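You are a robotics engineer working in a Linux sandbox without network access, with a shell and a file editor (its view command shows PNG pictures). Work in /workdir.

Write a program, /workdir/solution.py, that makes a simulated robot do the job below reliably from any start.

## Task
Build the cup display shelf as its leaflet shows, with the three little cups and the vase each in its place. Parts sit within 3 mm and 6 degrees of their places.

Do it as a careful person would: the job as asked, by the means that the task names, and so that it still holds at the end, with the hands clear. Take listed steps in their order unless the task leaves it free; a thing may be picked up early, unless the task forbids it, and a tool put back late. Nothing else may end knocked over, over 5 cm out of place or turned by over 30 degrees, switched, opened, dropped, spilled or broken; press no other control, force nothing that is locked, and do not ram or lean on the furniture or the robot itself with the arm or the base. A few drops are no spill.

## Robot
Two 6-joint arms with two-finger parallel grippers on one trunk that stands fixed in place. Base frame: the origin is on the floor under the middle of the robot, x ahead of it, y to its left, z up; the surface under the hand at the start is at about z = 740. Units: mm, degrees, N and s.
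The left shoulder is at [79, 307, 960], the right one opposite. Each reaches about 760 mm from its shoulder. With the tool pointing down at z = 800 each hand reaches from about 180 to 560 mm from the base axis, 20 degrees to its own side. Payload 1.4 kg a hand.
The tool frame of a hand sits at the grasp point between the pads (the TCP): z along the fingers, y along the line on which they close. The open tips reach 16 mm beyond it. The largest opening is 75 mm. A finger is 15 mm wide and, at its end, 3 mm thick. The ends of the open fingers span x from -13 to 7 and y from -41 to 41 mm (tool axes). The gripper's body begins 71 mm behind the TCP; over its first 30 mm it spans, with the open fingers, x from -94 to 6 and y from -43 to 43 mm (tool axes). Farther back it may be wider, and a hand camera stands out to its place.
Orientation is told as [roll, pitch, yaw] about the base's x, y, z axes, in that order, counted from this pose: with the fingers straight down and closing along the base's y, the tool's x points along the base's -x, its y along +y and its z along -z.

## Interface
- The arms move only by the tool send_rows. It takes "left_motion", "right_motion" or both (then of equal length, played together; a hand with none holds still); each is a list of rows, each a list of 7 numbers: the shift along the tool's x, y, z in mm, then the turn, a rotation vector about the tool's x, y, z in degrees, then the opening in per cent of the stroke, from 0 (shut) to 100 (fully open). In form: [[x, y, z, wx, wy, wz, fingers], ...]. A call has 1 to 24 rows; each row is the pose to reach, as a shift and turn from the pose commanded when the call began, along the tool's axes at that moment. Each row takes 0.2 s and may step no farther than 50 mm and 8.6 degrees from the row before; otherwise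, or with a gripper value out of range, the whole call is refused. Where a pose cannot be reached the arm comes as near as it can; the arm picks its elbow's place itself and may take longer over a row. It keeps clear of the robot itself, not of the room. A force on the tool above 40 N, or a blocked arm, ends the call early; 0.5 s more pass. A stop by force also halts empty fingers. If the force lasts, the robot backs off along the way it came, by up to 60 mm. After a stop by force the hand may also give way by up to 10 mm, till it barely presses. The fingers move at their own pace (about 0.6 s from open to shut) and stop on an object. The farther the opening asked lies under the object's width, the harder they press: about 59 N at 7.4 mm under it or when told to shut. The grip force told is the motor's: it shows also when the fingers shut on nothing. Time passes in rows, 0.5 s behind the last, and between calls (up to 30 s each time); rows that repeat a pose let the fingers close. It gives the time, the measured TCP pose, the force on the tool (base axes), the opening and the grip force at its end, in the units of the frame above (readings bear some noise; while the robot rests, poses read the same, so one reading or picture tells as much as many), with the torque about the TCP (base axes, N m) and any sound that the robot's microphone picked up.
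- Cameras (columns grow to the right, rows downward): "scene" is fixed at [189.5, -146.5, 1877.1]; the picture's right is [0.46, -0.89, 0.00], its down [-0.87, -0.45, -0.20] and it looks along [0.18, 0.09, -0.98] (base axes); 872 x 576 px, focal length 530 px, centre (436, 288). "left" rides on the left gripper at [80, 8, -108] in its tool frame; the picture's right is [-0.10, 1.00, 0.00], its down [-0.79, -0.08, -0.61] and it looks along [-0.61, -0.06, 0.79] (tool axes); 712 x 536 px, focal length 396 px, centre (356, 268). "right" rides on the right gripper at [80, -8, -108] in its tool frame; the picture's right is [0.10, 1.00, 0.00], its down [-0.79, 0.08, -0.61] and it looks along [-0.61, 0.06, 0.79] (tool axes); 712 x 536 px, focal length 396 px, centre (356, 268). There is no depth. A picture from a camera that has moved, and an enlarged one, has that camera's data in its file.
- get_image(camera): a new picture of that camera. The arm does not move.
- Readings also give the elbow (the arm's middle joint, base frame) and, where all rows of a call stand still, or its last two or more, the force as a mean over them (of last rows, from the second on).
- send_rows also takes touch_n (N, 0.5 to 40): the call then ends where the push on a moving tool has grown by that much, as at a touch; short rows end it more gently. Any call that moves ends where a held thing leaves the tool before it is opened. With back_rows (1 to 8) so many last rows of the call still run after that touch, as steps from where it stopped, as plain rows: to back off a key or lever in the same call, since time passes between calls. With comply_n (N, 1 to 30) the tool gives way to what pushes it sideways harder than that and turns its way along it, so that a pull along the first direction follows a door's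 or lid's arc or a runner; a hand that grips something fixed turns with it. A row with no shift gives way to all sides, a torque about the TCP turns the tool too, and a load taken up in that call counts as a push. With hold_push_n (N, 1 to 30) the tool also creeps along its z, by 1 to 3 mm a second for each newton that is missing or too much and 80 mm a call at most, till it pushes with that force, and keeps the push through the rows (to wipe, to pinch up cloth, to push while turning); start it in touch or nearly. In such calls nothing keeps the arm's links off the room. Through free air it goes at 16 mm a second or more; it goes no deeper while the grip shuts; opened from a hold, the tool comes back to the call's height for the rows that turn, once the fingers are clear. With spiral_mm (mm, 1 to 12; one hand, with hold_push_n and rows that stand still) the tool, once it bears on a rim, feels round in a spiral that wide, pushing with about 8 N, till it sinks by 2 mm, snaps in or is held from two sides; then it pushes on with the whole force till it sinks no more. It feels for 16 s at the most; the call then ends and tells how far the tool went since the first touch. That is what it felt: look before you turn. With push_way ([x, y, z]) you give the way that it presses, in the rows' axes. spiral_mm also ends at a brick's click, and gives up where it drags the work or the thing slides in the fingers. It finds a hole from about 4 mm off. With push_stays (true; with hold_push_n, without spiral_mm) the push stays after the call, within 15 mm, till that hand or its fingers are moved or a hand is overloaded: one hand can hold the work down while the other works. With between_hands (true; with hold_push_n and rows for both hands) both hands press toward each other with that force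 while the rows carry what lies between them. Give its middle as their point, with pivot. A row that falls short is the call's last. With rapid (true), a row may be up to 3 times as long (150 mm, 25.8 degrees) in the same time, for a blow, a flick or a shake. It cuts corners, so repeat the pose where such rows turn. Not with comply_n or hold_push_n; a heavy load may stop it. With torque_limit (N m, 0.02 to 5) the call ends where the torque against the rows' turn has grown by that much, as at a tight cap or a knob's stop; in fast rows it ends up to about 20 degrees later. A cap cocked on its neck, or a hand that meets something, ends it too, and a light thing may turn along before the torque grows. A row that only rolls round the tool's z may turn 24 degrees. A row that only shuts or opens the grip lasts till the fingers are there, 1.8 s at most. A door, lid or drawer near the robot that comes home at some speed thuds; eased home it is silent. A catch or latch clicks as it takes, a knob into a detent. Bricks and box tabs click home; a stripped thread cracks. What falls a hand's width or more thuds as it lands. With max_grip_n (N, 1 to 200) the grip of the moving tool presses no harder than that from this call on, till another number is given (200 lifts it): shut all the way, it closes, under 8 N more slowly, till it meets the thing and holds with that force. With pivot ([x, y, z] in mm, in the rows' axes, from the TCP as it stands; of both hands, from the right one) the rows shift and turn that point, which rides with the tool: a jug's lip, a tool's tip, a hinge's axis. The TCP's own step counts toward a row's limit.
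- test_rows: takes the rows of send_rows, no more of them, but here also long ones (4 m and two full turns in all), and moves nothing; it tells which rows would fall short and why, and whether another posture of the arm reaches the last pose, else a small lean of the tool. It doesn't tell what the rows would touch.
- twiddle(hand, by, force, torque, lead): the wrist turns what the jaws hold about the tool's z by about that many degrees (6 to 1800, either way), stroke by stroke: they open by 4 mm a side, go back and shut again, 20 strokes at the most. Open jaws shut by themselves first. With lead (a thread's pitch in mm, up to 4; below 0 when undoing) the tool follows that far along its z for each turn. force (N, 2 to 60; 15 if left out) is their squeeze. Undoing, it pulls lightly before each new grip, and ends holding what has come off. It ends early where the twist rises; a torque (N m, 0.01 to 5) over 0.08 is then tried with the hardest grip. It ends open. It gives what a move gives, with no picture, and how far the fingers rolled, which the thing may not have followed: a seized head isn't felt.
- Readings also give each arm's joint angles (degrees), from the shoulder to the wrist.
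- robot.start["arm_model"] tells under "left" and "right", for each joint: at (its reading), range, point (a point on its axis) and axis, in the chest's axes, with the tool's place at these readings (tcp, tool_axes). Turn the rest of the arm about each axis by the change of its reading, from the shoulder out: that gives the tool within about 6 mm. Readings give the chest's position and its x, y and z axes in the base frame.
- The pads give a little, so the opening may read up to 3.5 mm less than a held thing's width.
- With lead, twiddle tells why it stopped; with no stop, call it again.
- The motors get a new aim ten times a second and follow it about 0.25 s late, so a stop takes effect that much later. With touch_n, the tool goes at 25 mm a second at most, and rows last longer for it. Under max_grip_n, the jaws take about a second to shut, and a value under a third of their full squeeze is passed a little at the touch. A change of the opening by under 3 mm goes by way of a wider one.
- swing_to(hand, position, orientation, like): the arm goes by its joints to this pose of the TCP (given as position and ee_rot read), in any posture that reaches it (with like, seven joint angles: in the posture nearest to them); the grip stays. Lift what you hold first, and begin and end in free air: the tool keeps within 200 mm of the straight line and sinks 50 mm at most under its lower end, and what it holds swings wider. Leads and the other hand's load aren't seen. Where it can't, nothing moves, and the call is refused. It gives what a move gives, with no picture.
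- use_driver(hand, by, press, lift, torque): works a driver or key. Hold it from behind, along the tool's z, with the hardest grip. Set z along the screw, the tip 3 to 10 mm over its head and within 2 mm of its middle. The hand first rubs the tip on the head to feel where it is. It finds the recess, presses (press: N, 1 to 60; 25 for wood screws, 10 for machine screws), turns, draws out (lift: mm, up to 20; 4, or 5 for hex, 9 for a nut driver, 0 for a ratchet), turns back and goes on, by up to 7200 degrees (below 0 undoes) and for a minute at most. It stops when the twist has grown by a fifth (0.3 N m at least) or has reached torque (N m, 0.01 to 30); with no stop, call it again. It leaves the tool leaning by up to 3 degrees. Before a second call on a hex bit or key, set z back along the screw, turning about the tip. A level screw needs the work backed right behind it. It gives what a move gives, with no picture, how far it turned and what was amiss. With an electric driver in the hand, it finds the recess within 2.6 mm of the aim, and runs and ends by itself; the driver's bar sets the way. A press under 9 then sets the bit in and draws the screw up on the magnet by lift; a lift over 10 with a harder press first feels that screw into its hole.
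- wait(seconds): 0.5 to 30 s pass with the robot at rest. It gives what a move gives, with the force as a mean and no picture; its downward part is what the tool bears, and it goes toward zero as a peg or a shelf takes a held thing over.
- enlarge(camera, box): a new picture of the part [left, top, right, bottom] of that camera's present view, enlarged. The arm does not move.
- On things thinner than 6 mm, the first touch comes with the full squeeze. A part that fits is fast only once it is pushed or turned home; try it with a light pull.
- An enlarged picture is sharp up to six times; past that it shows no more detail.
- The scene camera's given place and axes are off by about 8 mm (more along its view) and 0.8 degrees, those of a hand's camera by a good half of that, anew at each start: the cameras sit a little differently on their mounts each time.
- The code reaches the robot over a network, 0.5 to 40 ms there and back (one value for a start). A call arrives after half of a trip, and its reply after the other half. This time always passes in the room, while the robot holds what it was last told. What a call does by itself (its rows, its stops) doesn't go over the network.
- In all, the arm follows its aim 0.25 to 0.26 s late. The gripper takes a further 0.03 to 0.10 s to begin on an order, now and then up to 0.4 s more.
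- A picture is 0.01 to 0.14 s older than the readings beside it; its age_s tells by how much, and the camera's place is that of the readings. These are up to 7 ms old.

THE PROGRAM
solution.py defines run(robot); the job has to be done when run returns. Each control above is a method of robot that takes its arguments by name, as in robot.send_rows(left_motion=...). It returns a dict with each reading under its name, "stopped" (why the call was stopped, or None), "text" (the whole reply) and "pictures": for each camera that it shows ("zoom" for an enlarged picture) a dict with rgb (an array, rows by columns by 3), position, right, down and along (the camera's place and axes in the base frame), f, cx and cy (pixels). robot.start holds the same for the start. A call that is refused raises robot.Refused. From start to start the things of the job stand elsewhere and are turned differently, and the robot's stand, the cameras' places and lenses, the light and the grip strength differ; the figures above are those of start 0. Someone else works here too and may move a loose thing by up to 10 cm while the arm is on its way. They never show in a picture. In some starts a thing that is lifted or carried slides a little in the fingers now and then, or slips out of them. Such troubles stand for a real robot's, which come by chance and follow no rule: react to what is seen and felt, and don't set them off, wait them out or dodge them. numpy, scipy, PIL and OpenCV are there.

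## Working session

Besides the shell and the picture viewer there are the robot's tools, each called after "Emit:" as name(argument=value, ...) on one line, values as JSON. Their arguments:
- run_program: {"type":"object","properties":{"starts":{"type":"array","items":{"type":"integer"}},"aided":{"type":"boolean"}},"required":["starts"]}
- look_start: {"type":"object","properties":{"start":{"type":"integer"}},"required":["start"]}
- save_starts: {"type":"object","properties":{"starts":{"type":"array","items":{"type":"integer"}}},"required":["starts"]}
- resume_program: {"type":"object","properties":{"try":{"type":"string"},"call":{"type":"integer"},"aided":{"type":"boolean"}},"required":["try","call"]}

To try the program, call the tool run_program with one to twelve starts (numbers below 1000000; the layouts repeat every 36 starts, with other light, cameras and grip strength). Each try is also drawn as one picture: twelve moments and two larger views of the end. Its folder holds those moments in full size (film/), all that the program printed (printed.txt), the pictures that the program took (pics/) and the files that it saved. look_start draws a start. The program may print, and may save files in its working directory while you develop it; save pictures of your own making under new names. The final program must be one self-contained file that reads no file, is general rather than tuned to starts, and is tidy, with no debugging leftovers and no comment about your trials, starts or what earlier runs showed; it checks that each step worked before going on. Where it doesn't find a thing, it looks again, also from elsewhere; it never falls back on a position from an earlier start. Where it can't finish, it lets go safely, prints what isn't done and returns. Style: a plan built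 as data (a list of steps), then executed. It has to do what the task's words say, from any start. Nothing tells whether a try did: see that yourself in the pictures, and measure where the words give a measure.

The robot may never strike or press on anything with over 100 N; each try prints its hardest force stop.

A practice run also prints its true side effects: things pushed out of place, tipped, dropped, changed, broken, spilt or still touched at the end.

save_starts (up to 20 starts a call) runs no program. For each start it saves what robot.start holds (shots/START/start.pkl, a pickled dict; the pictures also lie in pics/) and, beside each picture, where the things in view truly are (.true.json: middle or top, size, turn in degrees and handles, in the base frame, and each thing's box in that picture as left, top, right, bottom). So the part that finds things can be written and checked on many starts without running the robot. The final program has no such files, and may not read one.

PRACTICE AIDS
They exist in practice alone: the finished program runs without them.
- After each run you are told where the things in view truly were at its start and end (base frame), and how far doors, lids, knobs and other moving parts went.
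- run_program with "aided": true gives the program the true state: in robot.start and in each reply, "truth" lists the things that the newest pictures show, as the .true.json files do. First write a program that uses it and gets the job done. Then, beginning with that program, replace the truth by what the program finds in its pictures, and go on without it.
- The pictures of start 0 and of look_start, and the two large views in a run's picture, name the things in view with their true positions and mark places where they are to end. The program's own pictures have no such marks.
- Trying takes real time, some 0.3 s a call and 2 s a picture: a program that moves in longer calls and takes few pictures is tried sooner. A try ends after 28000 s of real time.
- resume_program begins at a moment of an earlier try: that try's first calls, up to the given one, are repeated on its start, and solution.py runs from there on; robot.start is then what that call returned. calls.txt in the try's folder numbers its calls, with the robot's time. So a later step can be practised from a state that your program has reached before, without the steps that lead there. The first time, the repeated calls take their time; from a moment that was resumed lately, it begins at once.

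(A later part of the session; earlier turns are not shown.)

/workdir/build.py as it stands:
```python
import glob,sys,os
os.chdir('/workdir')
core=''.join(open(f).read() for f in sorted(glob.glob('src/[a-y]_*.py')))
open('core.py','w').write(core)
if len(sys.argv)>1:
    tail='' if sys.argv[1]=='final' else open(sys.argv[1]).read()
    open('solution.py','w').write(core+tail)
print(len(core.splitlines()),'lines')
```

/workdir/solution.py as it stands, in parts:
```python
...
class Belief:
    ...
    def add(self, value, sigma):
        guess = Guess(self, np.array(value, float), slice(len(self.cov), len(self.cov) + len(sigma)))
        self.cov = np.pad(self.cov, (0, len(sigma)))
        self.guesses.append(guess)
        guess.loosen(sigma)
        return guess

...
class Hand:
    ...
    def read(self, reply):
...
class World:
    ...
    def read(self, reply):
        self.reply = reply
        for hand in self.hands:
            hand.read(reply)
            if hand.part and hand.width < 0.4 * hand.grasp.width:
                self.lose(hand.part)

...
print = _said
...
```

```bash
cd /workdir && cat src/g_arm.py; sed -n 1,270p src/h_job.py
```

```text
# ---------------------------------------------------------------- moving an arm

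FRICTION = np.array([0.37, 0.3, 0.8, 0.72, 0.65, 0.59])
FRICTION_BY_REACH = np.array([0, 0.0028, 0, 0, 0, 0])
LEAST_MOVE = np.array([0.07, 0.04, 0.04, 0.04, 0.13, 0.2])
JOINT_GROUPS = grid(*[(0, 1)] * 4)[:, [0, 1, 1, 1, 2, 3]] > 0
GROUP_SCATTER = JOINT_GROUPS @ np.square([0.45, 0.4, 0.4, 0.4, 0.3, 0.2])


class Setback(Exception):
    """Something did not go as planned; the step is taken up anew from what is seen."""


class Hindrance(Setback):
    """The arm could not get where it was sent."""


class Arm:
    """Drives a hand.  Its joints stick within a degree or so of their aim, so the aim leads by that much."""

    def __init__(self, robot, world, hand):
        self.robot, self.world, self.hand = robot, world, hand
        self.aim, self.opening = hand.q.copy(), 75.0
        self.droop, self.friction = np.array([0, 0.15, 0.25, -0.08, 0, 0]), FRICTION.copy()

    def send(self, path, **options):
        """Aims at these readings, one after the other."""
        side, path = self.hand.side, np.r_[[self.aim], path - self.droop]
        loaded = [hand for hand in self.world.hands if hand.part]
        poses = tool_pose(side, path)
        steps = between(poses[:-1], poses[1:])
        counts = np.maximum(length(steps[:, :3]) / 45, length(steps[:, 3:]) / 7.2).astype(int) + 1
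        path = np.concatenate([np.linspace(a, b, n + 1)[1:] for a, b, n in zip(path, path[1:], counts)])
        for aims in np.array_split(path, (len(path) + 23) // 24):
            rows = between(tool_pose(side, self.aim), tool_pose(side, aims))
            rows = np.c_[rows, np.full(len(rows), self.opening / 0.75)]
            try:
                reply = self.robot.send_rows(**{self.hand.name + '_motion': rows.tolist()}, **options)
            except self.robot.Refused as refusal:
                raise Setback(str(refusal)) from refusal
            self.world.read(reply)
            self.aim = aims[-1]
            if reply['stopped'] or 'out of reach' in reply['text']:
                self.anchor()
                trouble = reply['stopped'] or 'the arm falls short'
                raise (Hindrance if all(hand.part for hand in loaded) else Setback)(trouble)
            if not all(hand.part for hand in loaded):
                raise Setback('it has slipped out')

    def anchor(self):
        """After a stop the aim is not known, so it is set to where the arm is."""
        name, reply = self.hand.name, self.world.reply
        self.aim = self.hand.q.copy()
        with contextlib.suppress(self.robot.Refused):
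            self.world.read(self.robot.swing_to(
                hand=name, position=reply[name + '_position'], orientation=reply[name + '_ee_rot'],
                like=reply[name + '_joint angles']))

    def led(self, path):
        """The aims that make the joints follow a path of readings."""
        hand = self.hand
        moving = np.ptp(path, axis=0) > LEAST_MOVE
        reach = length(frames(hand.side, path[1:])[4][:, :2, 3] - hand.shoulder[:2, 3])
        lead = np.sign(np.diff(path, axis=0)) * (self.friction + FRICTION_BY_REACH * reach[:, None])
        return np.where(moving, path[1:] + lead, path[0])

    def follow(self, paths, free=True):
        """Goes along paths of readings; in free air it also learns how far the joints lag and droop."""
        aims, last = np.concatenate([self.led(path)[[*range(len(path) - 1), -1]] for path in paths]), paths[-1]
        self.send(np.r_[aims, aims[-1:], last[-1:]])
        if free:
            way = np.sign(last[-1] - last[-2]) * (np.ptp(last, axis=0) > LEAST_MOVE)
            short = 0.1 * (last[-1] - self.hand.q).clip(-0.5, 0.5) * np.abs(way)
            self.friction, self.droop = self.friction + short * way, self.droop - short
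        else:
            self.hand.drift.loosen(0.7 * DRIFT)

    def travel(self, goal):
        """Goes to these readings along a path that keeps clear of everything."""
        world = self.world
        vias = Obstacles(world, self.hand, world.standing(), [world.other(self.hand).q]).route(goal)
        if vias is None:
            raise Hindrance('no free path')
        legs = []
        for a, b in zip([self.hand.q] + vias, vias):
            share = np.linspace(0, 1, int(length((b - a) * JOINT_WEIGHTS) / 28) + 4)[:, None]
            legs.append(a + (b - a) * (share - 0.12 * np.sin(2 * np.pi * share)))
        self.follow(legs)
        if np.abs(goal - self.hand.q).max() > 3.5:
            self.anchor()
            raise Hindrance('the arm has met something')

    def readings(self, tools):
        q = self.hand.readings(tools)
        if room_to_limits(np.atleast_2d(q)).min() < 0.5:
            raise Hindrance('out of reach')
        return q

    def slide(self, tool, free=True):
        """Goes straight to a pose of the tool."""
        start = self.hand.pose()
        way = between(start, tool)
        shares = np.linspace(0, 1, int(max(length(way[:3]) / 5, length(way[3:]) / 2)) + 3)
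        shares = shares - 0.1 * np.sin(2 * np.pi * shares)
        self.follow([self.readings(np.array([start @ motion(way * share) for share in shares]))], free)

    def ease(self, tool, within, points, free=True):
        """Brings points that ride with the tool close to where they are at this pose.

        Each move of a joint scatters a little, so only the joints that are worth it are moved again.
        """
        hand, goal = self.hand, self.readings(tool)
        if length((hand.pose() - tool)[:3, 3]) > 5:
            self.slide(tool, free)
        for _ in range(4):
            options = np.where(JOINT_GROUPS, goal, hand.q)
            misses = length((moved(hand.pose(options), points) - moved(tool, points)) * (1, 1, 0.45)).max(1)
            best = (misses ** 2 + GROUP_SCATTER).argmin()
            if misses[0] < within or best == 0:
                return
            self.follow([np.linspace(hand.q, options[best], 3)], free)

    def jaws(self, opening, **options):
        self.opening = opening
        self.send(np.array([self.aim + self.droop] * 2), **options)


# ---------------------------------------------------------------- the job

class Step:
    """Puts a part on one that is in place, so far along it, or a board on two uprights."""

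    def __init__(self, name, shape, on, at=0.0, glaze=None):
        self.name, self.shape, self.on, self.at, self.glaze = name, shape, on, at, glaze

    def goal(self, placed):
        under = [placed[name] for name in self.on]
        if len(under) == 1:
            pose = under[0].pose @ shift(self.at, 0, under[0].shape.top)
        else:
            level = placed['plinth'].pose
            a, b = [(inv(level) @ p.pose @ (0, 0, p.shape.high, 1))[:3] for p in under]
            pose = level @ shift(*(a + b) / 2) @ turn(Z, np.arctan2(b[1] - a[1], b[0] - a[0]) / DEG)
        return Spot(pose, placed['plinth'], 0 if self.shape.profile is not None else TENON)


PLAN = [
    Step('low left upright', SHORT, on=['plinth'], at=-115),
    Step('low middle upright', SHORT, on=['plinth'], at=20),
    Step('tall right upright', TALL, on=['plinth'], at=115),
    Step('green cup', CUP, on=['plinth'], at=-47.5, glaze='green'),
    Step('vase', VASE, on=['plinth'], at=67.5),
    Step('four-slot board', FOUR_SLOT, on=['low left upright', 'low middle upright']),
    Step('blue cup', CUP, on=['four-slot board'], glaze='blue'),
    Step('tall left upright', TALL, on=['four-slot board'], at=-42.5),
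    Step('second middle upright', SHORT, on=['four-slot board'], at=42.5),
    Step('three-slot board', THREE_SLOT, on=['second middle upright', 'tall right upright']),
    Step('top upright', SHORT, on=['three-slot board']),
    Step('top board', TOP_BOARD, on=['tall left upright', 'top upright']),
    Step('white cup', CUP, on=['top board'], glaze='white'),
    Step('left crest', CREST, on=['top board'], at=-95.5),
    Step('right crest', CREST, on=['top board'], at=95.5),
]

SURVEY = [(330, 400), (560, 380), (560, 90), (330, 90)]
SWEEP = [(x, y) for y in range(570, -571, -190) for x in (300, 530)] + [(160, y) for y in range(-340, 341, 170)]
FEELING = [(0, 0), (0, 0), (0, 0), (1.4, 0), (-1.4, 0), (0, 1.4), (0, -1.4)]
TRIES = 12


class Builder:
    def __init__(self, robot):
        self.robot, self.world = robot, World(robot.start)
        self.arms = {hand: Arm(robot, self.world, hand) for hand in self.world.hands}
        self.placed = {'plinth': self.world.plinth}
        self.tries = {step.name: TRIES for step in PLAN}
        self.creep = {}

    # ------------------------------------------------------------ looking

    def look(self, hand=None):
        world, name = self.world, hand.name if hand else 'scene'
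        view = View(world, self.robot.get_image(camera=name)['pictures'][name], hand)
        if (not hand or hand.width > 70) and not world.kit_area:
            world.find_camera(view)
        world.study(view)
        world.detect_missing(view)
        world.map_table(view)
        return view

    def look_at(self, target, distance, used, subjects=(), hands=None):
        """Looks at a point with a free hand, from a place that differs from the ones used."""
        hands = hands or [hand for hand in self.world.hands if not hand.part]
        (_, q), hand = min(((viewpoint(self.world, hand, target, distance, used, subjects), hand) for hand in hands),
                           key=lambda choice: choice[0][0] + 2 * self.parked(choice[1]))
        if q is not None:
            used.append((hand.pose(q) @ hand.mount.value)[:3, 3])
            with contextlib.suppress(Setback):
                self.go(hand, q, 75)
                self.look(hand)

    def watch(self, hand, tool, used):
        """Brings the other hand's camera to where it shows the held part and what it stands on at this tool pose."""
        world, part, other = self.world, hand.part, self.world.other(hand)
        skin = moved(tool @ hand.carried(), part.shape.skin)
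        under = [p for p in world.standing() if p.shape.distance(moved(inv(p.pose), skin)).min() < 2.5]
        beside = np.r_[[hand.q], hand.readings(Spot.stages(tool, hand.grasp.depth))]
        used.append(hand.camera()[0][:3, 3])
        _, q = viewpoint(world, other, part.middle, 290, used, [part] + under, beside)
        if q is not None and not other.part:
            used.append((other.pose(q) @ other.mount.value)[:3, 3])
            with contextlib.suppress(Setback):
                self.arms[other].travel(q)
        if not hand.part:
            raise Setback('it has slipped out')

    def look_on(self, hand):
        """Looks with the other hand, if that is near by."""
        if not self.parked(self.world.other(hand)):
            self.look(self.world.other(hand))

    def survey(self):
        world, used = self.world, []
        self.clear_hands()
        self.look()
        for hand in world.hands:
            for x, y in SURVEY:
                self.look_at((x, y * hand.side, TABLE), 420, used, hands=[hand])
        world.fix_frame()
        world.find_walls()
        self.search(world.parts)
        world.find_walls()

    def search(self, parts, everywhere=True):
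        """Looks where these parts went missing and then over the whole table, till they are found."""
        used = []

        def look_for(wanted, target, far):
            missing = [part for part in wanted if not part.found]
            if missing:
                self.look_at(target, far + self.world.floor - TABLE, used, [Imagined(CUP, shift(*target))])
            for part in missing:
                if part.found and part.fallen:
                    part.confirmed = False
                    self.make_sure(part)
                part.fallen |= not part.found and not part.support and bool(part.shape.grips)

        for part in parts:
            for far in (300, 230, 400, 260) if part.missed_at is not None else ():
                look_for([part], (*part.missed_at[:2], min(part.missed_at[2], TABLE + far / 6)), far)
        for far, area in ((300, WORK_AREA), (380, WIDER_AREA)) if everywhere else ():
            self.world.area = area
            for place in SWEEP:
                look_for(parts, (*place, TABLE), far)
        self.world.area = WORK_AREA

    def sighted(self, part):
        """Whether a picture confirms a part where it is believed to be; looks from other sides if need be."""
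        used = []
        for far in (230, 280, 200):
            if part.found and not part.confirmed:
                self.look_at(part.middle, far, used, [part])
        return part.confirmed

    def make_sure(self, part):
        """Gives a part up as lost unless it is sighted; or rather its support, if that is gone too."""
        base = self.world.base_of(part)
        if not self.sighted(part) and part.found:
            base.confirmed = False
            if base is not part and self.sighted(base):
                self.world.lose(part)
            else:
                self.world.lose(base, fallen=base is part)
        return part.found

    def check_shelf(self):
        """Makes sure of the parts in the shelf that are in doubt; tells whether there were any."""
        doubtful = [part for part in self.placed.values() if part.found and not part.confirmed and not part.hand]
        for part in doubtful:
            self.make_sure(part)
        return bool(doubtful)

    def still_there(self, hand, parts):
        """Looks whether these parts stand where they are believed to; hidden ones have the benefit of the doubt."""
        self.look(hand)
        fits = [part.last_fit for part in parts if part.last_fit]
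        if parts[0].found and (any(fit.good for fit in fits) or sum(fit.count for fit in fits) < 40):
            return True
        parts[0].confirmed = False
        return False

    # ------------------------------------------------------------ moving

    @staticmethod
    def parked(hand):
        return np.abs(hand.q - hand.parking).max() < 5

    def park(self, hand):
        if not self.parked(hand):
            self.arms[hand].travel(hand.parking)

    def clear_hands(self):
        for hand in self.world.hands * 2:
            with contextlib.suppress(Setback):
                self.park(hand)

    def go(self, hand, q, opening=None):
        """Takes a hand through free air, once the other has made way."""
        self.park(self.world.other(hand))
        if opening is not None:
            self.arms[hand].opening = opening
        self.arms[hand].travel(q)

    def blame(self, tool, trouble):
        """A setback which later plans try to avoid by another grasp."""
        self.world.failures.append(tool)
        return Setback(trouble)

    @contextlib.contextmanager
    def bound_for(self, tool):
        try:
            yield
        except Hindrance as hindrance:
            raise self.blame(tool, hindrance) from hindrance

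    def approach(self, part, leg):
        """Brings the open fingers up to a part, and sees that it still lies there with room round it."""
        world, hand, grasp, planned = self.world, leg.hand, leg.grasp, part.pose
        arm = self.arms[hand]
        self.go(hand, arm.readings(planned @ grasp.back(grasp.depth + HOVER)), grasp.opening)
        for near in (False, True):
            if near:
                arm.slide(part.pose @ grasp.back(grasp.depth))
            seen = self.still_there(hand, [part])
            change = between(planned, part.pose)
            same = length(change[:3]) < 12 and length(change[3:]) < 8
            room = Obstacles(world, hand, world.standing(part)).way_in(part.pose @ grasp.pose, grasp)
            if not (seen and same and room > world.least_gap - 1):
                if near:
                    arm.slide(hand.pose() @ shift(0, 0, -HOVER))
                if self.make_sure(part) and length(between(planned, part.pose)[:3]) < 3:
                    raise self.blame(planned @ grasp.pose, 'it is hard to get at from this side')
                raise Setback('it does not lie as it did')

    def pick(self, part, leg):
        world, hand, grasp = self.world, leg.hand, leg.grasp
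        arm, tool, pads = self.arms[hand], part.pose @ grasp.pose, PAD + grid([0], (-20, 20), [0])
        arm.ease(part.pose @ grasp.back(grasp.depth), 1.0, pads)
        arm.slide(tool, free=False)
        if length(between(tool, hand.pose())[:3]) < 8:
            arm.ease(tool, 1.3, pads, free=False)
        trouble = 'the fingers do not get round it'
        if length(between(tool, hand.pose())[:3]) < 4.5:
            arm.jaws(0, max_grip_n=part.shape.squeeze)
            trouble = None if -4.5 < hand.width - grasp.width < 2.5 else f'the fingers shut at {hand.width:.0f} mm'
        if trouble:
            self.back_off(hand, grasp)
            world.shake(world.base_of(part), 3, 2)
            raise self.blame(tool, trouble)
        world.take(hand, part, grasp)
        self.lift(hand, LIFT)
        self.inspect(hand)

    def lift(self, hand, height):
        """Raises a hand: at first by little, so that tenons come straight out, and then clear of the platform."""
        start, part = hand.pose(), hand.part
        room = PLATFORM.distance(moved(shift(0, 0, height) @ part.pose, part.shape.skin)).min()
        if part.shape.profile is None:
            self.arms[hand].slide(shift(0, 0, 13) @ start, free=False)
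        self.arms[hand].slide(shift(2 * max(7 - room, 0), 0, height) @ start, free=False)

    def back_off(self, hand, grasp):
        """Opens the fingers and draws them off a part."""
        arm = self.arms[hand]
        arm.jaws(grasp.opening, max_grip_n=200)
        arm.slide(hand.pose() @ shift(0, 0, -grasp.depth - HOVER), free=False)

    def inspect(self, hand, support=None):
        """Sees how the part lies in the fingers, in which it may have slid, and that its support is still there."""
        hand.grip.loosen([0.25, 0.05, 0.25, 0.1, 0.5, 0.1])
        self.look_on(hand)
        if not self.still_there(hand, self.world.family(support) if support else [hand.part]) and support:
            self.make_sure(support)
            raise Setback('its support does not stand as it did')

    def put(self, part, leg, goal):
        """Sets the held part down at a spot; goal() tells that spot's pose as it is known at the time."""
        world, hand, spot, feet = self.world, part.hand, leg.spot, part.shape.feet
        arm, planned, used = self.arms[hand], goal(), []

        def tool(up, aside=(0, 0)):
            return shift(0, 0, up) @ goal() @ shift(*aside, 0) @ leg.twin @ inv(hand.carried())

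        def miss():
            """How far the part's feet lie off to the side at most, and how high they are on average."""
```

```bash
cd /workdir && sed -n 270,530p src/h_job.py
```

```text
            """How far the part's feet lie off to the side at most, and how high they are on average."""
            off = moved(part.pose @ inv(leg.twin), feet) - moved(goal(), feet)
            return length(off[:, :2]).max(), off[:, 2].mean()

        def line_up(up, new_view):
            """Holds the part over its place; on a support, the other hand looks on."""
            for count in range(5):
                arm.ease(tool(up), 0.6, moved(hand.carried() @ inv(leg.twin), feet))
                if count == 0 and new_view and spot.support:
                    self.watch(hand, tool(0), used)
                self.inspect(hand)
                if self.check_shelf():
                    raise Setback('the shelf needed another look')
                if miss()[0] < (0.95 if spot.support else 4) and abs(miss()[1] - up) < 3:
                    break

        def press(up, aside=(0, 0)):
            arm.slide(tool(up, aside), free=False)
            if spot.support:
                world.shake(spot.support, 0.3, 0.15)
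            return miss()[1]

        def seat(first):
            """Lowers the part till it is down or comes to bear; tells how high it stays."""
            height = press(first)
            for deep in (2, 4.5, 7):
                if height < 1.2:
                    break
                before, height = height, press(-deep)
                if before - 0.5 < height < 3:
                    break
            return height

        def insert():
            for count, aside in enumerate(FEELING):
                line_up(spot.entry + 4.5, count in (0, 2))
                if any(press(spot.entry - deep, aside) < spot.entry - 2.8 for deep in (5, 7)):
                    return seat(-0.7)
            return spot.entry

        def stand():
            for count in range(4):
                line_up(4.5, count == 0)
                height = seat(0)
                if not spot.support:
                    break
                self.inspect(hand)
                if miss()[0] < 0.95:
                    break
            return height

        if spot.support:
            part.haunts = part.haunts[:1] + [(spot.support, inv(spot.support.pose) @ planned)]
        self.go(hand, arm.readings(tool(LIFT)))
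        self.inspect(hand, spot.support)
        if length(between(planned, goal())[:3]) > 12:
            raise Setback('its support has been moved')
        if part.last_fit and not part.last_fit.good and part.last_fit.count > 60:
            self.watch(hand, tool(0), used)
            self.inspect(hand)
        height = insert() if spot.entry else stand()
        if height > 4.2:
            failed = tool(0)
            self.lift(hand, LIFT - height)
            raise self.blame(failed, 'it does not go home')
        if spot.entry:
            world.leave(part, spot.support, goal(), SEATED)
        else:
            turned = part.shape.profile is not None and abs(goal()[2, 2]) > 0.9
            level = shift(*(part.pose @ inv(leg.twin) - goal())[:2, 3], 0) @ goal()
            world.leave(part, spot.support, level, STOOD if turned else LAID)
        self.back_off(hand, hand.grasp)
        self.look(hand)
        self.look_on(hand)

    def transfer(self, part, leg, step=None, final=False):
        """Carries out one leg of a plan.

        A cup or vase creeps a little as the fingers let go; that is learnt, in the tool's axes, and allowed for.
        """
        support = leg.spot.support
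        local = inv(support.pose) @ leg.spot.pose if support else leg.spot.pose

        def goal():
            return step.goal(self.placed).pose if final else support.pose @ local if support else local

        if not part.hand:
            with self.bound_for(part.pose @ leg.grasp.pose):
                self.approach(part, leg)
                if step and part not in self.candidates(step):
                    raise Setback('from near by it has another colour')
                self.pick(part, leg)
        tool, creep = goal() @ leg.twin @ leg.grasp.pose, self.creep.get(part.shape, np.zeros(3))
        with self.bound_for(tool):
            self.put(part, leg, lambda: shift(*-tool[:2, :3] @ creep, 0) @ goal())
        if not self.make_sure(part):
            raise Setback('it has not stayed where it was put')
        off = (part.pose - goal())[:2, 3]
        if final and not leg.spot.entry and length(off) < 4:
            self.creep[part.shape] = creep + 0.6 * off @ tool[:2, :3]

    def shove(self, part, hand, first, last):
        """Pushes a part along with the shut fingers."""
        arm = self.arms[hand]
        self.go(hand, arm.readings(first @ shift(0, 0, -2 * HOVER)), 0)
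        if self.still_there(hand, [part]):
            arm.slide(first @ shift(0, 0, -12))
            arm.ease(first, 1.5, PAD[None], free=False)
            arm.slide(last, free=False)
            arm.slide(hand.pose() @ shift(0, 0, -2 * HOVER), free=False)
            part.guess.value = last @ inv(first) @ part.pose
            self.world.lose(part)

    def make_way(self, part, goal):
        """Frees a part that cannot be gripped.

        Less room is left to a wall, or a loose thing next to it is put aside, or the part is shoved into the open;
        failing that, a part of the shelf is taken off for as long as it takes to fetch this one.
        """
        world, others = self.world, self.world.standing(part)
        shut_in = not can_lift(world, part, others)
        if shut_in and world.ease_walls(part):
            return
        shove, frees = (None, False) if part.support else plan_shove(world, part)
        near = [p for p in others if shut_in and p.shape.grips and length(p.middle - part.middle) < 260]
        for blocker in sorted(near, key=lambda p: (p in self.placed.values(), length(p.middle - part.middle))):
            built_in, rest = blocker in self.placed.values(), [p for p in others if p is not blocker]
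            if built_in and frees:
                break
            aside = can_lift(world, part, rest) and plan_transfer(world, blocker, None, rest + [part], shun=part.middle)
            if aside:
                later = rest + [Imagined(blocker.shape, blocker.pose)]
                self.transfer(blocker, aside[1][0])
                early = built_in and plan_transfer(world, part, goal, world.standing(part), later + [blocker])
                if early:
                    self.transfer(part, early[1][0])
                return
        if shove:
            self.shove(part, *shove)

    # ------------------------------------------------------------ the steps

    def candidates(self, step):
        """The parts that may serve for a step."""
        if step.name in self.placed:
            return [self.placed[step.name]]
        parts = [p for p in self.world.parts if p.shape is step.shape and p not in self.placed.values()]
        if step.glaze and self.world.cup(step.glaze) in parts:
            parts = [self.world.cup(step.glaze)]
        return [p for p in parts if p.hand] or parts

    def think_ahead(self):
        """Plays the steps through in the mind, and fetches now whatever the growing shelf would shut in."""
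        world = self.world
        placed, later = dict(self.placed), world.standing()
        for step in PLAN if world.plinth.found else ():
            goal = step.goal(placed)
            parts = [p for p in self.candidates(step) if p in later]
            if parts:
                plans = {p: plan_transfer(world, p, goal, [t for t in later if t is not p]) for p in parts}
                part = min(parts, key=lambda p: cost_of(plans[p]))
                later.remove(part)
                for _ in range(4):
                    hard = cost_of(plans[part]) > HARD and part.found
                    early = plan_transfer(world, part, goal, world.standing(part), later) if hard else None
                    if cost_of(early) >= cost_of(plans[part]) - 1:
                        break
                    with self.recovering(step.name):
                        self.transfer(part, early[1][0], step)
                    self.put_aside()
                    plans[part] = plan_transfer(world, part, goal, later)
            placed[step.name] = Imagined(step.shape, goal.pose)
            later.append(placed[step.name])

    def in_place(self, step, part, within):
        off = between(step.goal(self.placed).pose, part.pose)
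        turned = step.shape.profile is None and abs(off[5]) > 4
        return part.found and not part.hand and length(off[:3]) < within and length(off[3:5]) < 4 and not turned

    def done(self, step):
        return step.name in self.placed and self.in_place(step, self.placed[step.name], 2.9)

    @contextlib.contextmanager
    def recovering(self, name):
        """After a setback, whatever has gone missing is looked for where it was."""
        try:
            yield
        except Setback as setback:
            print(f'{name}: {setback}')
            self.search([p for p in self.world.parts if not p.found and not p.support], everywhere=False)

    def attempt(self, step):
        """One try at a step, planned from what is known now; later tries make do with less room."""
        world = self.world
        self.tries[step.name] -= 1
        world.least_gap = np.interp(self.tries[step.name], (TRIES - 8, TRIES - 3), (0.5, 2))
        self.search([world.plinth] + [world.base_of(p) for p in self.candidates(step) if not p.found])
        if self.check_shelf() or self.done(step):
            return
        goal = step.goal(self.placed)
        plans = {p: plan_transfer(world, p, goal, world.standing(p)) for p in self.candidates(step) if p.found}
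        if not plans or not world.plinth.found:
            for name in [step.name] if world.plinth.found else self.tries:
                self.tries[name] -= TRIES // 3
            raise Setback('it is not to be seen')
        part = min(plans, key=lambda p: (cost_of(plans[p]) - HARD * p.fallen, not p.fallen))
        if not plans[part]:
            part.confirmed = bool(part.hand)
            if not part.hand and self.make_sure(part) and not self.done(step):
                self.make_way(part, goal)
            raise Setback('there is no way to grip it as it lies')
        for leg in plans[part][1]:
            self.transfer(part, leg, step, leg.spot is goal)
        if self.in_place(step, part, min(step.shape.leeway + 0.2 * (TRIES - 1 - self.tries[step.name]), 2.5)):
            self.placed[step.name] = part

    def build(self):
        """Works on the first step that is not done, as long as there is one; then looks the shelf over."""
        for _ in range(3):
            while step := next((s for s in PLAN if not self.done(s) and self.tries[s.name] > 0), None):
                if any(earlier.name not in self.placed for earlier in PLAN[:PLAN.index(step)]):
                    return
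                with self.recovering(step.name):
                    self.attempt(step)
            self.review()
            if all(self.done(step) for step in PLAN):
                return

    def review(self):
        """Looks the shelf over from several sides."""
        used = []
        for part in self.placed.values():
            part.confirmed = False
        for along, high in ((-70, 150), (70, 150), (0, 60)):
            self.look_at((self.world.plinth.pose @ (along, 0, high, 1))[:3], 280, used)
        for part in self.placed.values():
            self.make_sure(part)

    def put_aside(self):
        """Sets down what a hand still holds."""
        for hand in self.world.hands * 3:
            plan = hand.part and plan_transfer(self.world, hand.part, None, self.world.standing())
            if plan:
                with self.recovering(hand.part.name):
                    self.transfer(hand.part, plan[1][0])


def run(robot):
    builder = Builder(robot)
    builder.survey()
    builder.think_ahead()
    builder.build()
    builder.put_aside()
    builder.clear_hands()
    missing = [step.name for step in PLAN if not builder.done(step)]
    print('Not done: ' + ', '.join(missing) if missing else 'The shelf is built.')
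```

```bash
cd /workdir && python build.py final && awk 'length>120{print FILENAME": "FNR}' solution.py; grep -n -i -E "trial|debug|TODO|earlier run|start [0-9]|open\(|pickle|truth|import os" solution.py; python - <<'E'
import ast,re,collections
s=open('solution.py').read(); t=ast.parse(s)
names=collections.Counter(re.findall(r'[A-Za-z_][A-Za-z_0-9]*',s))
defs=set()
for n in ast.walk(t):
    if isinstance(n,(ast.FunctionDef,ast.ClassDef)): defs.add(n.name)
    if isinstance(n,ast.Name) and isinstance(n.ctx,ast.Store): defs.add(n.id)
    if isinstance(n,ast.Attribute) and isinstance(n.ctx,ast.Store): defs.add(n.attr)
    if isinstance(n,ast.arg): defs.add(n.arg)
    if isinstance(n,ast.alias): defs.add(n.asname or n.name)
print([d for d in defs if names[d]<2])
E
python -m pyflakes solution.py 2>&1 | head; grep -n "#" solution.py | grep -v -- "-----" | head -20; grep -n "print(" solution.py
```

```text
2462 lines
[]
python3.13: No module named pyflakes
871:# How far a part's pose may be off in each case: three shifts and three turns.
1373:# With the table below, the tool can lean by about 37 degrees one way and 53 the other: just enough for a quarter turn.
2395:            print(f'{name}: {setback}')
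2462:    print('Not done: ' + ', '.join(missing) if missing else 'The shelf is built.')
```

```bash
cd /workdir && sed -n 1,447p src/f_plan.py
```

```text
# ---------------------------------------------------------------- planning grasps and paths

FAR = 60.0
HOVER = 35.0
LIFT = 42.0
TRANSIT_MARGIN = 28.0
EASY, HARD = 9.0, 13.0
# With the table below, the tool can lean by about 37 degrees one way and 53 the other: just enough for a quarter turn.
APPROACH_ANGLES = np.r_[np.arange(0, 360, 10), grid(range(0, 360, 90), (37.5, 52.5)).sum(1)]
JOINT_WEIGHTS = np.array([7.0, 6, 6, 4, 4, 2])


def ball_gap(these, those):
    these, those = these[..., None, :], those[..., None, :, :]
    return (length(these[..., :3] - those[..., :3]) - these[..., 3] - those[..., 3]).min((-1, -2))


def gripper_ball(tools):
    centres = moved(tools, np.array([[-40.0, 0, -40]]))
    return np.concatenate([centres, np.full(centres.shape[:-1] + (1,), 80)], -1)


class Obstacles:
    """Everything that a hand has to keep clear of.  The other hand is parked, or else in the postures beside."""

    def __init__(self, world, hand, parts, beside=None):
        self.hand, self.floor, self.failures, self.least = hand, world.floor, world.failures, world.least_gap
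        other = world.other(hand)
        beside = np.array([other.parking] if beside is None else beside)
        tools, posed = other.pose(beside), [(p.shape, p.pose) for p in parts]
        if other.part:
            posed += [(other.part.shape, tool @ other.carried()) for tool in tools]
        posed += [(p.shape, p.pose) for p in world.astray()]
        self.things = [(shape.hull, shape.solids, T, 0) for shape, T in posed]
        self.things += [(s, [s], np.eye(4), 3 if s is PLATFORM else 6) for s in world.walls + [PLATFORM, POLE]]
        self.corners = np.concatenate([np.zeros((0, 3))] + [moved(T, shape.corners) for shape, T in posed])
        self.balls = np.concatenate([other.balls(beside), gripper_ball(tools)], 1).reshape(-1, 4)
        solids = [(s, T, -1.2) for shape, T in posed[:len(parts) + 1] for s in shape.solids]
        solids += [(s, tools[0] @ T, 2) for s, T in gripper_solids(other.width)] + [(PLATFORM, np.eye(4), 5)]
        self.screens = Screens(solids, other.balls(beside[0]))

    def gaps(self, points, radii=0.0):
        """How far each point or ball is from the nearest obstacle."""
        gaps = np.minimum(points[..., 2] - self.floor, FAR + radii)
        low, high = [f(points.reshape(-1, 3), 0) for f in (np.min, np.max)]
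        for hull, solids, T, margin in self.things:
            corners = moved(T, hull.corners)
            if np.maximum(corners.min(0) - high, low - corners.max(0)).max() < gaps.max():
                local = moved(inv(T), points)
                near = hull.box_distance(local) - margin < gaps
                if near.any():
                    gaps[near] = np.minimum(gaps[near], np.min([s.distance(local[near]) for s in solids], 0) - margin)
        return gaps - radii

    def arm_gaps(self, q):
        arm = self.hand.balls(q)
        gripper = gripper_ball(self.hand.pose(q))
        mutual = np.minimum(ball_gap(arm[..., 3:, :], self.balls) - 20, ball_gap(gripper, self.balls))
        own = ball_gap(arm[..., 17:, :], arm[..., :6, :]) - 45
        return np.min([self.gaps(arm[..., 3:, :3], arm[..., 3:, 3]).min(-1), mutual, own], 0)

    def body_gaps(self, q, points):
        """The room that is left before the robot's own check, which goes by the readings, stops at the platform."""
        arm = arm_balls(self.hand.side, q)[..., 3:, :]
        gaps = np.minimum(PLATFORM.distance(moved(tool_pose(self.hand.side, q), points)).min(-1),
                          (PLATFORM.distance(arm[..., :3]) - arm[..., 3]).min(-1))
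        return np.nan_to_num(gaps - 6, nan=FAR)

    def gripper_gap(self, tools, width):
        """The least distance of the gripper from any obstacle over these tool poses."""
        points = gripper_points(width)
        gap = min(self.gaps(moved(tools, points)).min(), self.body_gaps(self.hand.readings(tools), points).min())
        corners = moved(inv(tools), self.corners[length(self.corners - tools[0, :3, 3]) < 170])
        return min([gap] + [s.distance(corners - T[:3, 3]).min(initial=FAR) for s, T in gripper_solids(width)])

    def misgiving(self, tools):
        """A cost for tool poses that are like one at which something went wrong before."""
        cost = np.zeros(len(tools))
        for failed in self.failures:
            cost += EASY * np.exp(-length(between(failed, tools)) / 16)
        return cost

    def way_in(self, tool, grasp):
        """The least room for the open gripper on its way to a grasp."""
        backs = np.linspace(0, 1, 5) ** 1.3 * (grasp.depth + HOVER)
        return self.gripper_gap(tool @ shift(0, 0, -backs), grasp.opening)

    def clearances(self, q):
        """The room round the arm, its gripper and its load at each of these readings."""
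        points = thinned(gripper_points(self.hand.width), 14)
        body = self.body_gaps(q, points)
        if self.hand.part:
            points = np.r_[points, moved(self.hand.carried(), thinned(self.hand.part.shape.skin, 12))]
        return np.min([self.gaps(moved(self.hand.pose(q), points)).min(-1), self.arm_gaps(q), body], 0)

    def route(self, goal):
        """Postures that lead from the present one to the goal along straight lines of the joints."""
        hand = self.hand
        ends = np.array([hand.q, goal])
        tight = self.clearances(ends)
        places = hand.pose(ends)[:, :3, 3]

        def free(a, b, margin):
            q = np.linspace(a, b, int(length((b - a) * JOINT_WEIGHTS) / 22) + 2)
            away = length(hand.pose(q)[:, None, :3, 3] - places)
            return (self.clearances(q) > (tight - 3 + 0.35 * away).min(1).clip(max=margin)).all()

        def tightened(path):
            for i in list(range(1, len(path) - 1)) * 3:
                nearer = (path[i - 1] + 3 * path[i] + path[i + 1]) / 5
                if free(path[i - 1], nearer, TRANSIT_MARGIN) and free(nearer, path[i + 1], TRANSIT_MARGIN):
                    path[i] = nearer
            return list(path[1:])

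        if free(*ends, TRANSIT_MARGIN):
            return [goal]
        tools = hand.pose(ends)
        raised = [shift(0, 0, up) @ T @ turn(Y, tilt) for T in tools for up in (40, 90, 150) for tilt in (0, -12, 12)]
        vias = hand.readings(np.array(raised))
        for margin, count in ((TRANSIT_MARGIN, 50), (TRANSIT_MARGIN * 0.7, 150), (TRANSIT_MARGIN * 0.4, 200)):
            share = RANDOM.uniform(-0.1, 1.1, (count, 1))
            extra = ends[0] + share * (ends[1] - ends[0]) + (0, -14, -10, 5, 0, 0) + RANDOM.normal(size=(count, 6)) * 12
            nodes = np.r_[vias, extra]
            nodes = nodes[room_to_limits(nodes) > 3]
            nodes = np.r_[ends, nodes[self.clearances(nodes) > min(margin, tight.min())]]
            costs, checked = length((nodes[:, None] - nodes) * JOINT_WEIGHTS) + 80, set()
            while len(checked) < 300:
                before = shortest_path(costs, indices=1, return_predecessors=True)[1]
                if before[0] < 0:
                    break
                path = [0]
                while path[-1] != 1:
                    path.append(before[path[-1]])
                for leg in set(zip(path, path[1:])) - checked:
                    checked.add(leg)
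                    if not free(*nodes[list(leg)], margin):
                        costs[leg] = costs[leg[::-1]] = np.inf
                        break
                else:
                    return tightened(nodes[path])
        return None


class Grasp:
    """The tool's pose in a part's frame and the part's width there.

    opening: that of the fingers on their way in and out; depth: how far back they are clear of the part.
    """

    def __init__(self, pose, width, opening, depth):
        self.pose, self.width, self.opening, self.depth = pose, width, opening, depth

    def back(self, way):
        return self.pose @ shift(0, 0, -way)


class Grasps:
    """Ways to grip a shape, each with a cost for how poor a hold it gives, and each at all the shape's twins."""
    known = {}

    def __init__(self, shape, grasps, costs):
        self.shape, self.all, self.costs = shape, grasps, np.array(costs)
        self.poses = shape.twins @ np.array([g.pose for g in grasps])[:, None]
        self.depths = np.array([g.depth for g in grasps])
        outlines = {w: thinned(gripper_points(w), 26) for w in {g.opening for g in grasps}}
        self.outlines = np.array([np.resize(outlines[g.opening], (90, 3)) for g in grasps])

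    def one(self, kind, twin):
        grasp = self.all[kind]
        return Grasp(self.poses[kind, twin], grasp.width, grasp.opening, grasp.depth)

    @classmethod
    def of(cls, shape):
        if shape not in cls.known:
            found, taken, backs = [], set(), np.arange(0, 100, 5.0)
            tips = moved(shift(0, 0, -backs), thinned(gripper_points(0), 8))
            for point, axis, width in shape.grips:
                in_slot = isinstance(shape, Board) and axis == X
                opening = min(width + (8.5 if in_slot else 20), 75)
                points = moved(shift(0, 0, -backs[:6:2]), gripper_points(opening))
                angles = np.arange(130, 235, 5) if in_slot else APPROACH_ANGLES
                jaws = shift(*point) @ turn(Z, 90 * (axis == X)) @ turn(Y, angles)
                for T in np.r_[jaws, jaws @ HALF_TURN] @ shift(*-PAD):
                    keys = {tuple(np.rint(twin[:3] * 9.7).ravel()) for twin in shape.twins @ T}
                    own, solids = moved(inv(T), shape.corners), gripper_solids(opening)
                    if keys & taken or min(s.distance(own - at[:3, 3]).min() for s, at in solids) < 1.8:
                        continue
                    taken |= keys
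                    gap = shape.distance(moved(T, points)).min()
                    if gap > 1.8:
                        depth = backs[(shape.hull.distance(moved(T, tips)).min(1) > 5).argmax()]
                        cost = length(point - shape.centre) / 70 + 4 / gap + depth / 80
                        found.append((Grasp(T, width, opening, depth), cost))
            cls.known[shape] = cls(shape, *zip(*found))
        return cls.known[shape]


class Spot:
    """A pose in which a part can rest, with the cost of each hand, kind of grasp and twin there.

    The costs begin as rough figures and are settled one by one, when a plan needs them.
    onward is the same spot at the time when the part is taken from it again.
    """

    def __init__(self, pose, support=None, entry=0.0, toll=0.0):
        self.pose, self.support, self.entry, self.toll = pose, support, entry, toll
        self.costs = self.posture = self.settled = self.obstacles = self.grasps = None
        self.onward = self

    @staticmethod
    def stages(tools, depths):
        """The tool at the grasp, lifted from it and drawn back from it."""
        return np.stack([tools, shift(0, 0, LIFT) @ tools, tools @ shift(0, 0, -depths - HOVER)], -3)

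    def rate(self, obstacles, grasps):
        self.obstacles, self.grasps, tools = obstacles, grasps, self.pose @ grasps.poses
        self.posture = np.full((len(obstacles),) + tools.shape[:2], np.inf)
        self.costs, self.settled = self.posture.copy(), np.zeros(self.posture.shape, bool)
        likely = np.argwhere((moved(tools, PALM.corners)[..., 2].min(-1) > TABLE + 6) & (tools[..., 2, 2] < 0.1))
        for i, near in enumerate(obstacles):
            q = near.hand.readings(self.stages(tools[tuple(likely.T)], grasps.depths[likely[:, 0]]))
            room = room_to_limits(q).min(1)
            fine = room > 1 + near.least
            (kinds, twins), q, room = likely[fine].T, q[fine], room[fine]
            if len(kinds):
                tool = tools[kinds, twins]
                tilt, stretch = np.arccos(-tool[:, 2, 2].clip(-1, 1)) / DEG, (-15 - q[:, 0, 2]).clip(0)
                gaze = np.arcsin(unit((tool @ near.hand.mount.value - tool)[:, :3, 3])[:, 2]) / DEG
                posture = (tilt / 45) ** 2 + (stretch / 18) ** 2 + ((40 - gaze).clip(0) / 20) ** 2
                posture += 3 * np.exp(-room / 6) + grasps.costs[kinds] / 2 + near.misgiving(tool)
                gap = near.gaps(moved(tool, grasps.outlines[kinds])).min(1)
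                camera = near.gaps(moved(tool, ARM_BALLS[6][-2:, :3]), ARM_BALLS[6][-2:, 3]).min(1)
                rough = 1 + 5 / gap.clip(0.1) + 15 / camera.clip(0.1)
                self.posture[i, kinds, twins] = posture
                clear = np.minimum(gap, camera / 3.5) > near.least
                self.costs[i, kinds, twins] = np.where(clear, posture + rough, np.inf)
        return self

    def best(self, hand, kind):
        return hand, kind, self.costs[hand, kind].argmin()

    def settle(self, way):
        obstacles, grasp = self.obstacles[way[0]], self.grasps.one(*way[1:])
        tool = self.pose @ grasp.pose
        self.costs[way], self.settled[way] = np.inf, True
        gap = obstacles.way_in(tool, grasp)
        if gap > obstacles.least:
            shut = obstacles.gripper_gap(shift(0, 0, np.linspace(0, LIFT, 5)) @ tool, grasp.width)
            arm = obstacles.arm_gaps(obstacles.hand.readings(self.stages(tool, grasp.depth))).min()
            if min(shut, arm / 3.5) > obstacles.least:
                eye = (tool @ obstacles.hand.mount.value)[:3, 3]
                hidden = obstacles.screens.hide(eye, moved(self.pose, self.grasps.shape.core[::3])).mean()
                self.costs[way] = self.posture[way] + 5 / gap + 5 / shut + 15 / arm + 4 * hidden ** 2


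class Leg:
    """One carry: a hand takes the part with a grasp, and sets it down at a spot as one of its twins."""

    def __init__(self, hand, kind, start, spot):
        grasps = start.grasps
        self.hand, self.spot = start.obstacles[hand].hand, spot
        self.grasp = grasps.one(*start.best(hand, kind)[1:])
        self.twin = grasps.poses[spot.best(hand, kind)[1:]] @ inv(self.grasp.pose)


def cheapest_chain(*layers):
    """The cheapest way through one spot of each layer: its cost and its legs."""
    while True:
        spent, leaving, arriving = np.zeros((1, 1, 1)), [], []
        for here, there in zip(layers, layers[1:]):
            leaving.append(np.array([spot.onward.costs for spot in here]).min(-1) + spent)
            arriving.append(np.array([spot.costs + spot.toll for spot in there]).min(-1) + leaving[-1].min(0))
            spent = arriving[-1].min((1, 2), keepdims=True)
        if not np.isfinite(spent.min()):
            return None
        chain, to = [], spent.argmin()
        for k in reversed(range(len(leaving))):
            hand, kind = np.unravel_index(arriving[k][to].argmin(), arriving[k][to].shape)
            start = leaving[k][:, hand, kind].argmin()
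            chain.insert(0, (hand, kind, layers[k][start].onward, layers[k + 1][to]))
            to = start
        ways = [(spot, spot.best(hand, kind)) for hand, kind, *spots in chain for spot in spots]
        if all(spot.settled[way] for spot, way in ways):
            return spent.min(), [Leg(*link) for link in chain]
        for spot, way in ways:
            if not spot.settled[way]:
                spot.settle(way)


def stations(world, part, others):
    """Spots where a part may be put down, to be gripped anew."""
    shape, holder, spots = part.shape, world.holder, []
    obstacles = Obstacles(world, world.hands[0], others)
    obstacles.floor = 0
    if shape.tenon and holder.found:
        for x, y in HOLDER_SLOTS:
            pose = holder.pose @ shift(x, y, HOLDER.top)
            if obstacles.gaps(moved(pose, np.array([[0, 0, 20.0]])))[0] > 12:
                spots.append(Spot(pose, holder, TENON, toll=3))
    places = grid(np.arange(230, 600, 12), np.arange(-520, 520, 15), [0])
    outline = np.r_[thinned(shape.skin, 20), shape.hull.corners[::max(len(shape.hull.corners) // 8, 1)]]
    seen, bare = world.table_map()
    bare = (bare > 0.6 * seen) | (seen == 0) & (world.kit_area.distance(CELLS) < 0)
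    for rest in shape.rests(True)[isinstance(shape, Upright):]:
        round_ = shape.profile is not None and abs(rest[2, 2]) > 0.9
        wishes = grid((270, 350, 430), range(-420, 421, 70)) if round_ else grid((290, 420), range(-360, 361, 144))
        for yaw in range(0, 1 if round_ else 360 if rest[2, 2] < 0.9 else 180, 30):
            poses = shift(*places.T) @ turn(Z, yaw) @ rest
            points = moved(poses, outline)
            under = np.rint((points[..., :2] - CELLS[0, :2]) / CELL).astype(int)
            fine = bare[(under[..., 0] * CELL_COLUMNS + under[..., 1]).clip(0, len(CELLS) - 1)].mean(1) > 0.85
            if fine.any():
                poses, room = poses[fine], obstacles.gaps(points[fine]).min(1)
                merits = room - length(poses[:, :2, 3] - wishes[:, None]) / 3 - 1e3 * (room < 9)
                spots += [Spot(poses[i], toll=3 + 25 / room[i]) for i in set(merits.argmax(1)) if room[i] >= 9]
    return spots


class Imagined:
    """A part where it will be, or might be."""

    def __init__(self, shape, pose):
        self.shape, self.pose, self.middle = shape, pose, moved(pose, shape.centre[None])[0]


def can_rise(part, others):
    """Whether nothing is in the way of lifting a part straight up."""
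    points = moved(shift(0, 0, np.linspace(14, LIFT, 6)) @ part.pose, part.shape.skin)
    near = [p for p in others if length(p.middle - part.middle) < 200]
    return all(p.shape.distance(moved(inv(p.pose), points)).min() > -2.5 for p in near)


def can_lift(world, part, others):
    """Whether a hand could take a part out from among the others."""
    spots = [Spot(part.pose).rate([Obstacles(world, hand, others) for hand in world.hands], Grasps.of(part.shape))]
    return can_rise(part, others) and bool(cheapest_chain(spots, spots))


def plan_transfer(world, part, goal, others, later=None, shun=None):
    """How to bring a part to the goal spot among the others: its cost and its legs, by way of stations if need be.

    With later, the part goes to a station now, and on to the goal only when those things stand round it.
    It only goes to a station if there is no goal, or if it is already held and there is no easy way to the goal.
    Stations lie well away from the point to shun.
    """
    if part.hand:
        held = copy.copy(part.hand.grasp)
        held.pose = inv(part.hand.carried())
        hands, grasps = [part.hand], Grasps(part.shape, [held], [0])
    elif can_rise(part, others):
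        hands, grasps = world.hands, Grasps.of(part.shape)
    else:
        return None

    def rated(spots, things):
        obstacles = [Obstacles(world, hand, things) for hand in hands]
        return [spot.rate(obstacles, grasps) for spot in spots]

    start = rated([Spot(part.pose, part.support)], others)
    if part.hand:
        start[0].costs[:], start[0].settled[:] = 0, True
    goals = rated([goal], later or others) if goal else None
    direct = cheapest_chain(start, goals) if goal and not later else None
    if cost_of(direct) <= EASY:
        return direct
    stops = [s for s in stations(world, part, others) if shun is None or length(s.pose[:2, 3] - shun[:2]) > 150]
    stops = last = rated(stops, others)
    if not stops:
        return direct
    if part.hand or not goal:
        return cheapest_chain(start, stops) or direct
    if later:
        last = [copy.copy(spot) for spot in stops]
        for spot, onward in zip(last, rated([Spot(spot.pose) for spot in stops], later)):
            spot.onward = onward
    return min(direct, cheapest_chain(start, last, goals), key=cost_of) or cheapest_chain(start, stops, last, goals)


def cost_of(plan):
    return plan[0] if plan else np.inf


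def shoving_tool(world, part, way, far):
    """A hand, and the first and last pose of its tool, for a push with shut fingers that moves a part so far."""
    others, corners = world.standing(part), moved(part.pose, part.shape.corners)
    height = min(part.middle[2] - 1.5, corners[:, 2].min() + 10)
    tips = np.r_[part.middle[:2], height] - np.outer(np.arange(0, 150, 2), way)
    tip = tips[(part.shape.hull.distance(moved(inv(part.pose), tips)) > 14).argmax()]
    lean, roll = grid((5, 20, 35), range(0, 360, 20)).T
    for hand in sorted(world.hands, key=lambda hand: -hand.side * tip[1]):
        reach = tip - hand.shoulder[:3, 3]
        bearing = np.arctan2(reach[1], reach[0]) / DEG
        firsts = shift(*tip) @ turn(Z, bearing) @ turn(Y, -lean) @ turn(Z, roll) @ DOWN @ shift(3, 0, -16)
        before, beside = Obstacles(world, hand, others + [part]), Obstacles(world, hand, others)
        for first in firsts:
            inward = first @ shift(0, 0, np.linspace(-2 * HOVER, 0, 6))
            along = shift(*np.outer(way, np.linspace(0, far + 10, 8))) @ first
            q = hand.readings(np.r_[inward[[0, -1]], along[-1:], along[-1:] @ shift(0, 0, -2 * HOVER)])
            if (room_to_limits(q).min() > 5 and q[:, 2].min() > -45 and beside.arm_gaps(q).min() > 10
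                    and min(before.gripper_gap(inward, 0), beside.gripper_gap(along, 0)) > 2):
                return hand, first, along[-1]
    return None


def plan_shove(world, part):
    """A push that brings a part into the open, and whether it can be lifted then."""
    others, shoves, fallback = world.standing(part), [], None
    level = Obstacles(world, world.hands[0], others)
    level.floor = 0
    for way in ring(1, 0, 18):
        gaps = level.gaps(moved(shift(*np.outer(way, np.linspace(0, 54, 10))) @ part.pose, part.shape.skin)).min(1)
        ends = [i for i in (5, 9) if gaps[1:i].min() > min(gaps[0] - 1, 6)]
        shoves += [(6 * i - 4 * min(gaps[i], 30) + 20 * way[0], way, 6 * i) for i in ends]
    for _, way, far in sorted(shoves, key=cost_of):
        frees = can_lift(world, Imagined(part.shape, shift(*far * way) @ part.pose), others)
        shove = shoving_tool(world, part, way, far) if frees or not fallback else None
        if shove and frees:
            return shove, True
        fallback = fallback or shove
    return fallback, False


def viewpoint(world, hand, target, distance, used, subjects=(), beside=None):
    """The cost and the readings of a good posture for looking at a point, away from the camera places used.

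    subjects: parts there that should show well; beside: the other hand's postures, if it is not parked.
    """
    steep, leeway = (50, 20) if subjects else (60, 15)
    draws = RANDOM.normal((0, steep, 0, 180, -10, 0), (60, leeway, 0.2, 45, 9, 9), (6000, 6))
    bearing, slope, far, roll, up, aside = draws.T
    cameras = shift(*target) @ turn(Z, bearing - 90) @ turn(X, -90 - slope) @ shift(0, 0, -distance * np.exp(far))
    cameras = cameras @ turn(Z, roll) @ turn(X, up) @ turn(Y, aside)
    q = hand.readings(cameras @ inv(hand.mount.value))
    costs = np.square([(slope - steep) / leeway, 5 * far, (up + 9) / 9, aside / 12, bearing / 90]).sum(0)
    costs += np.nan_to_num((q[:, [0, 4, 5]] / (45, 35, 80)) ** 2).sum(1)
    for place in used:
        costs += 6 * np.exp(-length(cameras[:, :3, 3] - place) / (0.3 * distance))
    obstacles, order = Obstacles(world, hand, world.standing(), beside), np.argsort(costs)
    order, best = order[room_to_limits(q[order]) > 5], (np.inf, None)
    skins = [moved(part.pose, thinned(part.shape.skin, part.shape.radius / 4)) for part in subjects]
    for batch in np.array_split(order, 25) if len(order) >= 25 else ():
        for i in batch[obstacles.clearances(q[batch]) > 35][:12] if costs[batch[0]] < best[0] else ():
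            hidden = [max(2 * obstacles.screens.hide(cameras[i, :3, 3], skin).mean() - 1, 0) for skin in skins]
            best = min(best, (costs[i] + 14 * np.square(hidden).sum() / max(len(skins), 1), q[i]), key=cost_of)
    return best
```

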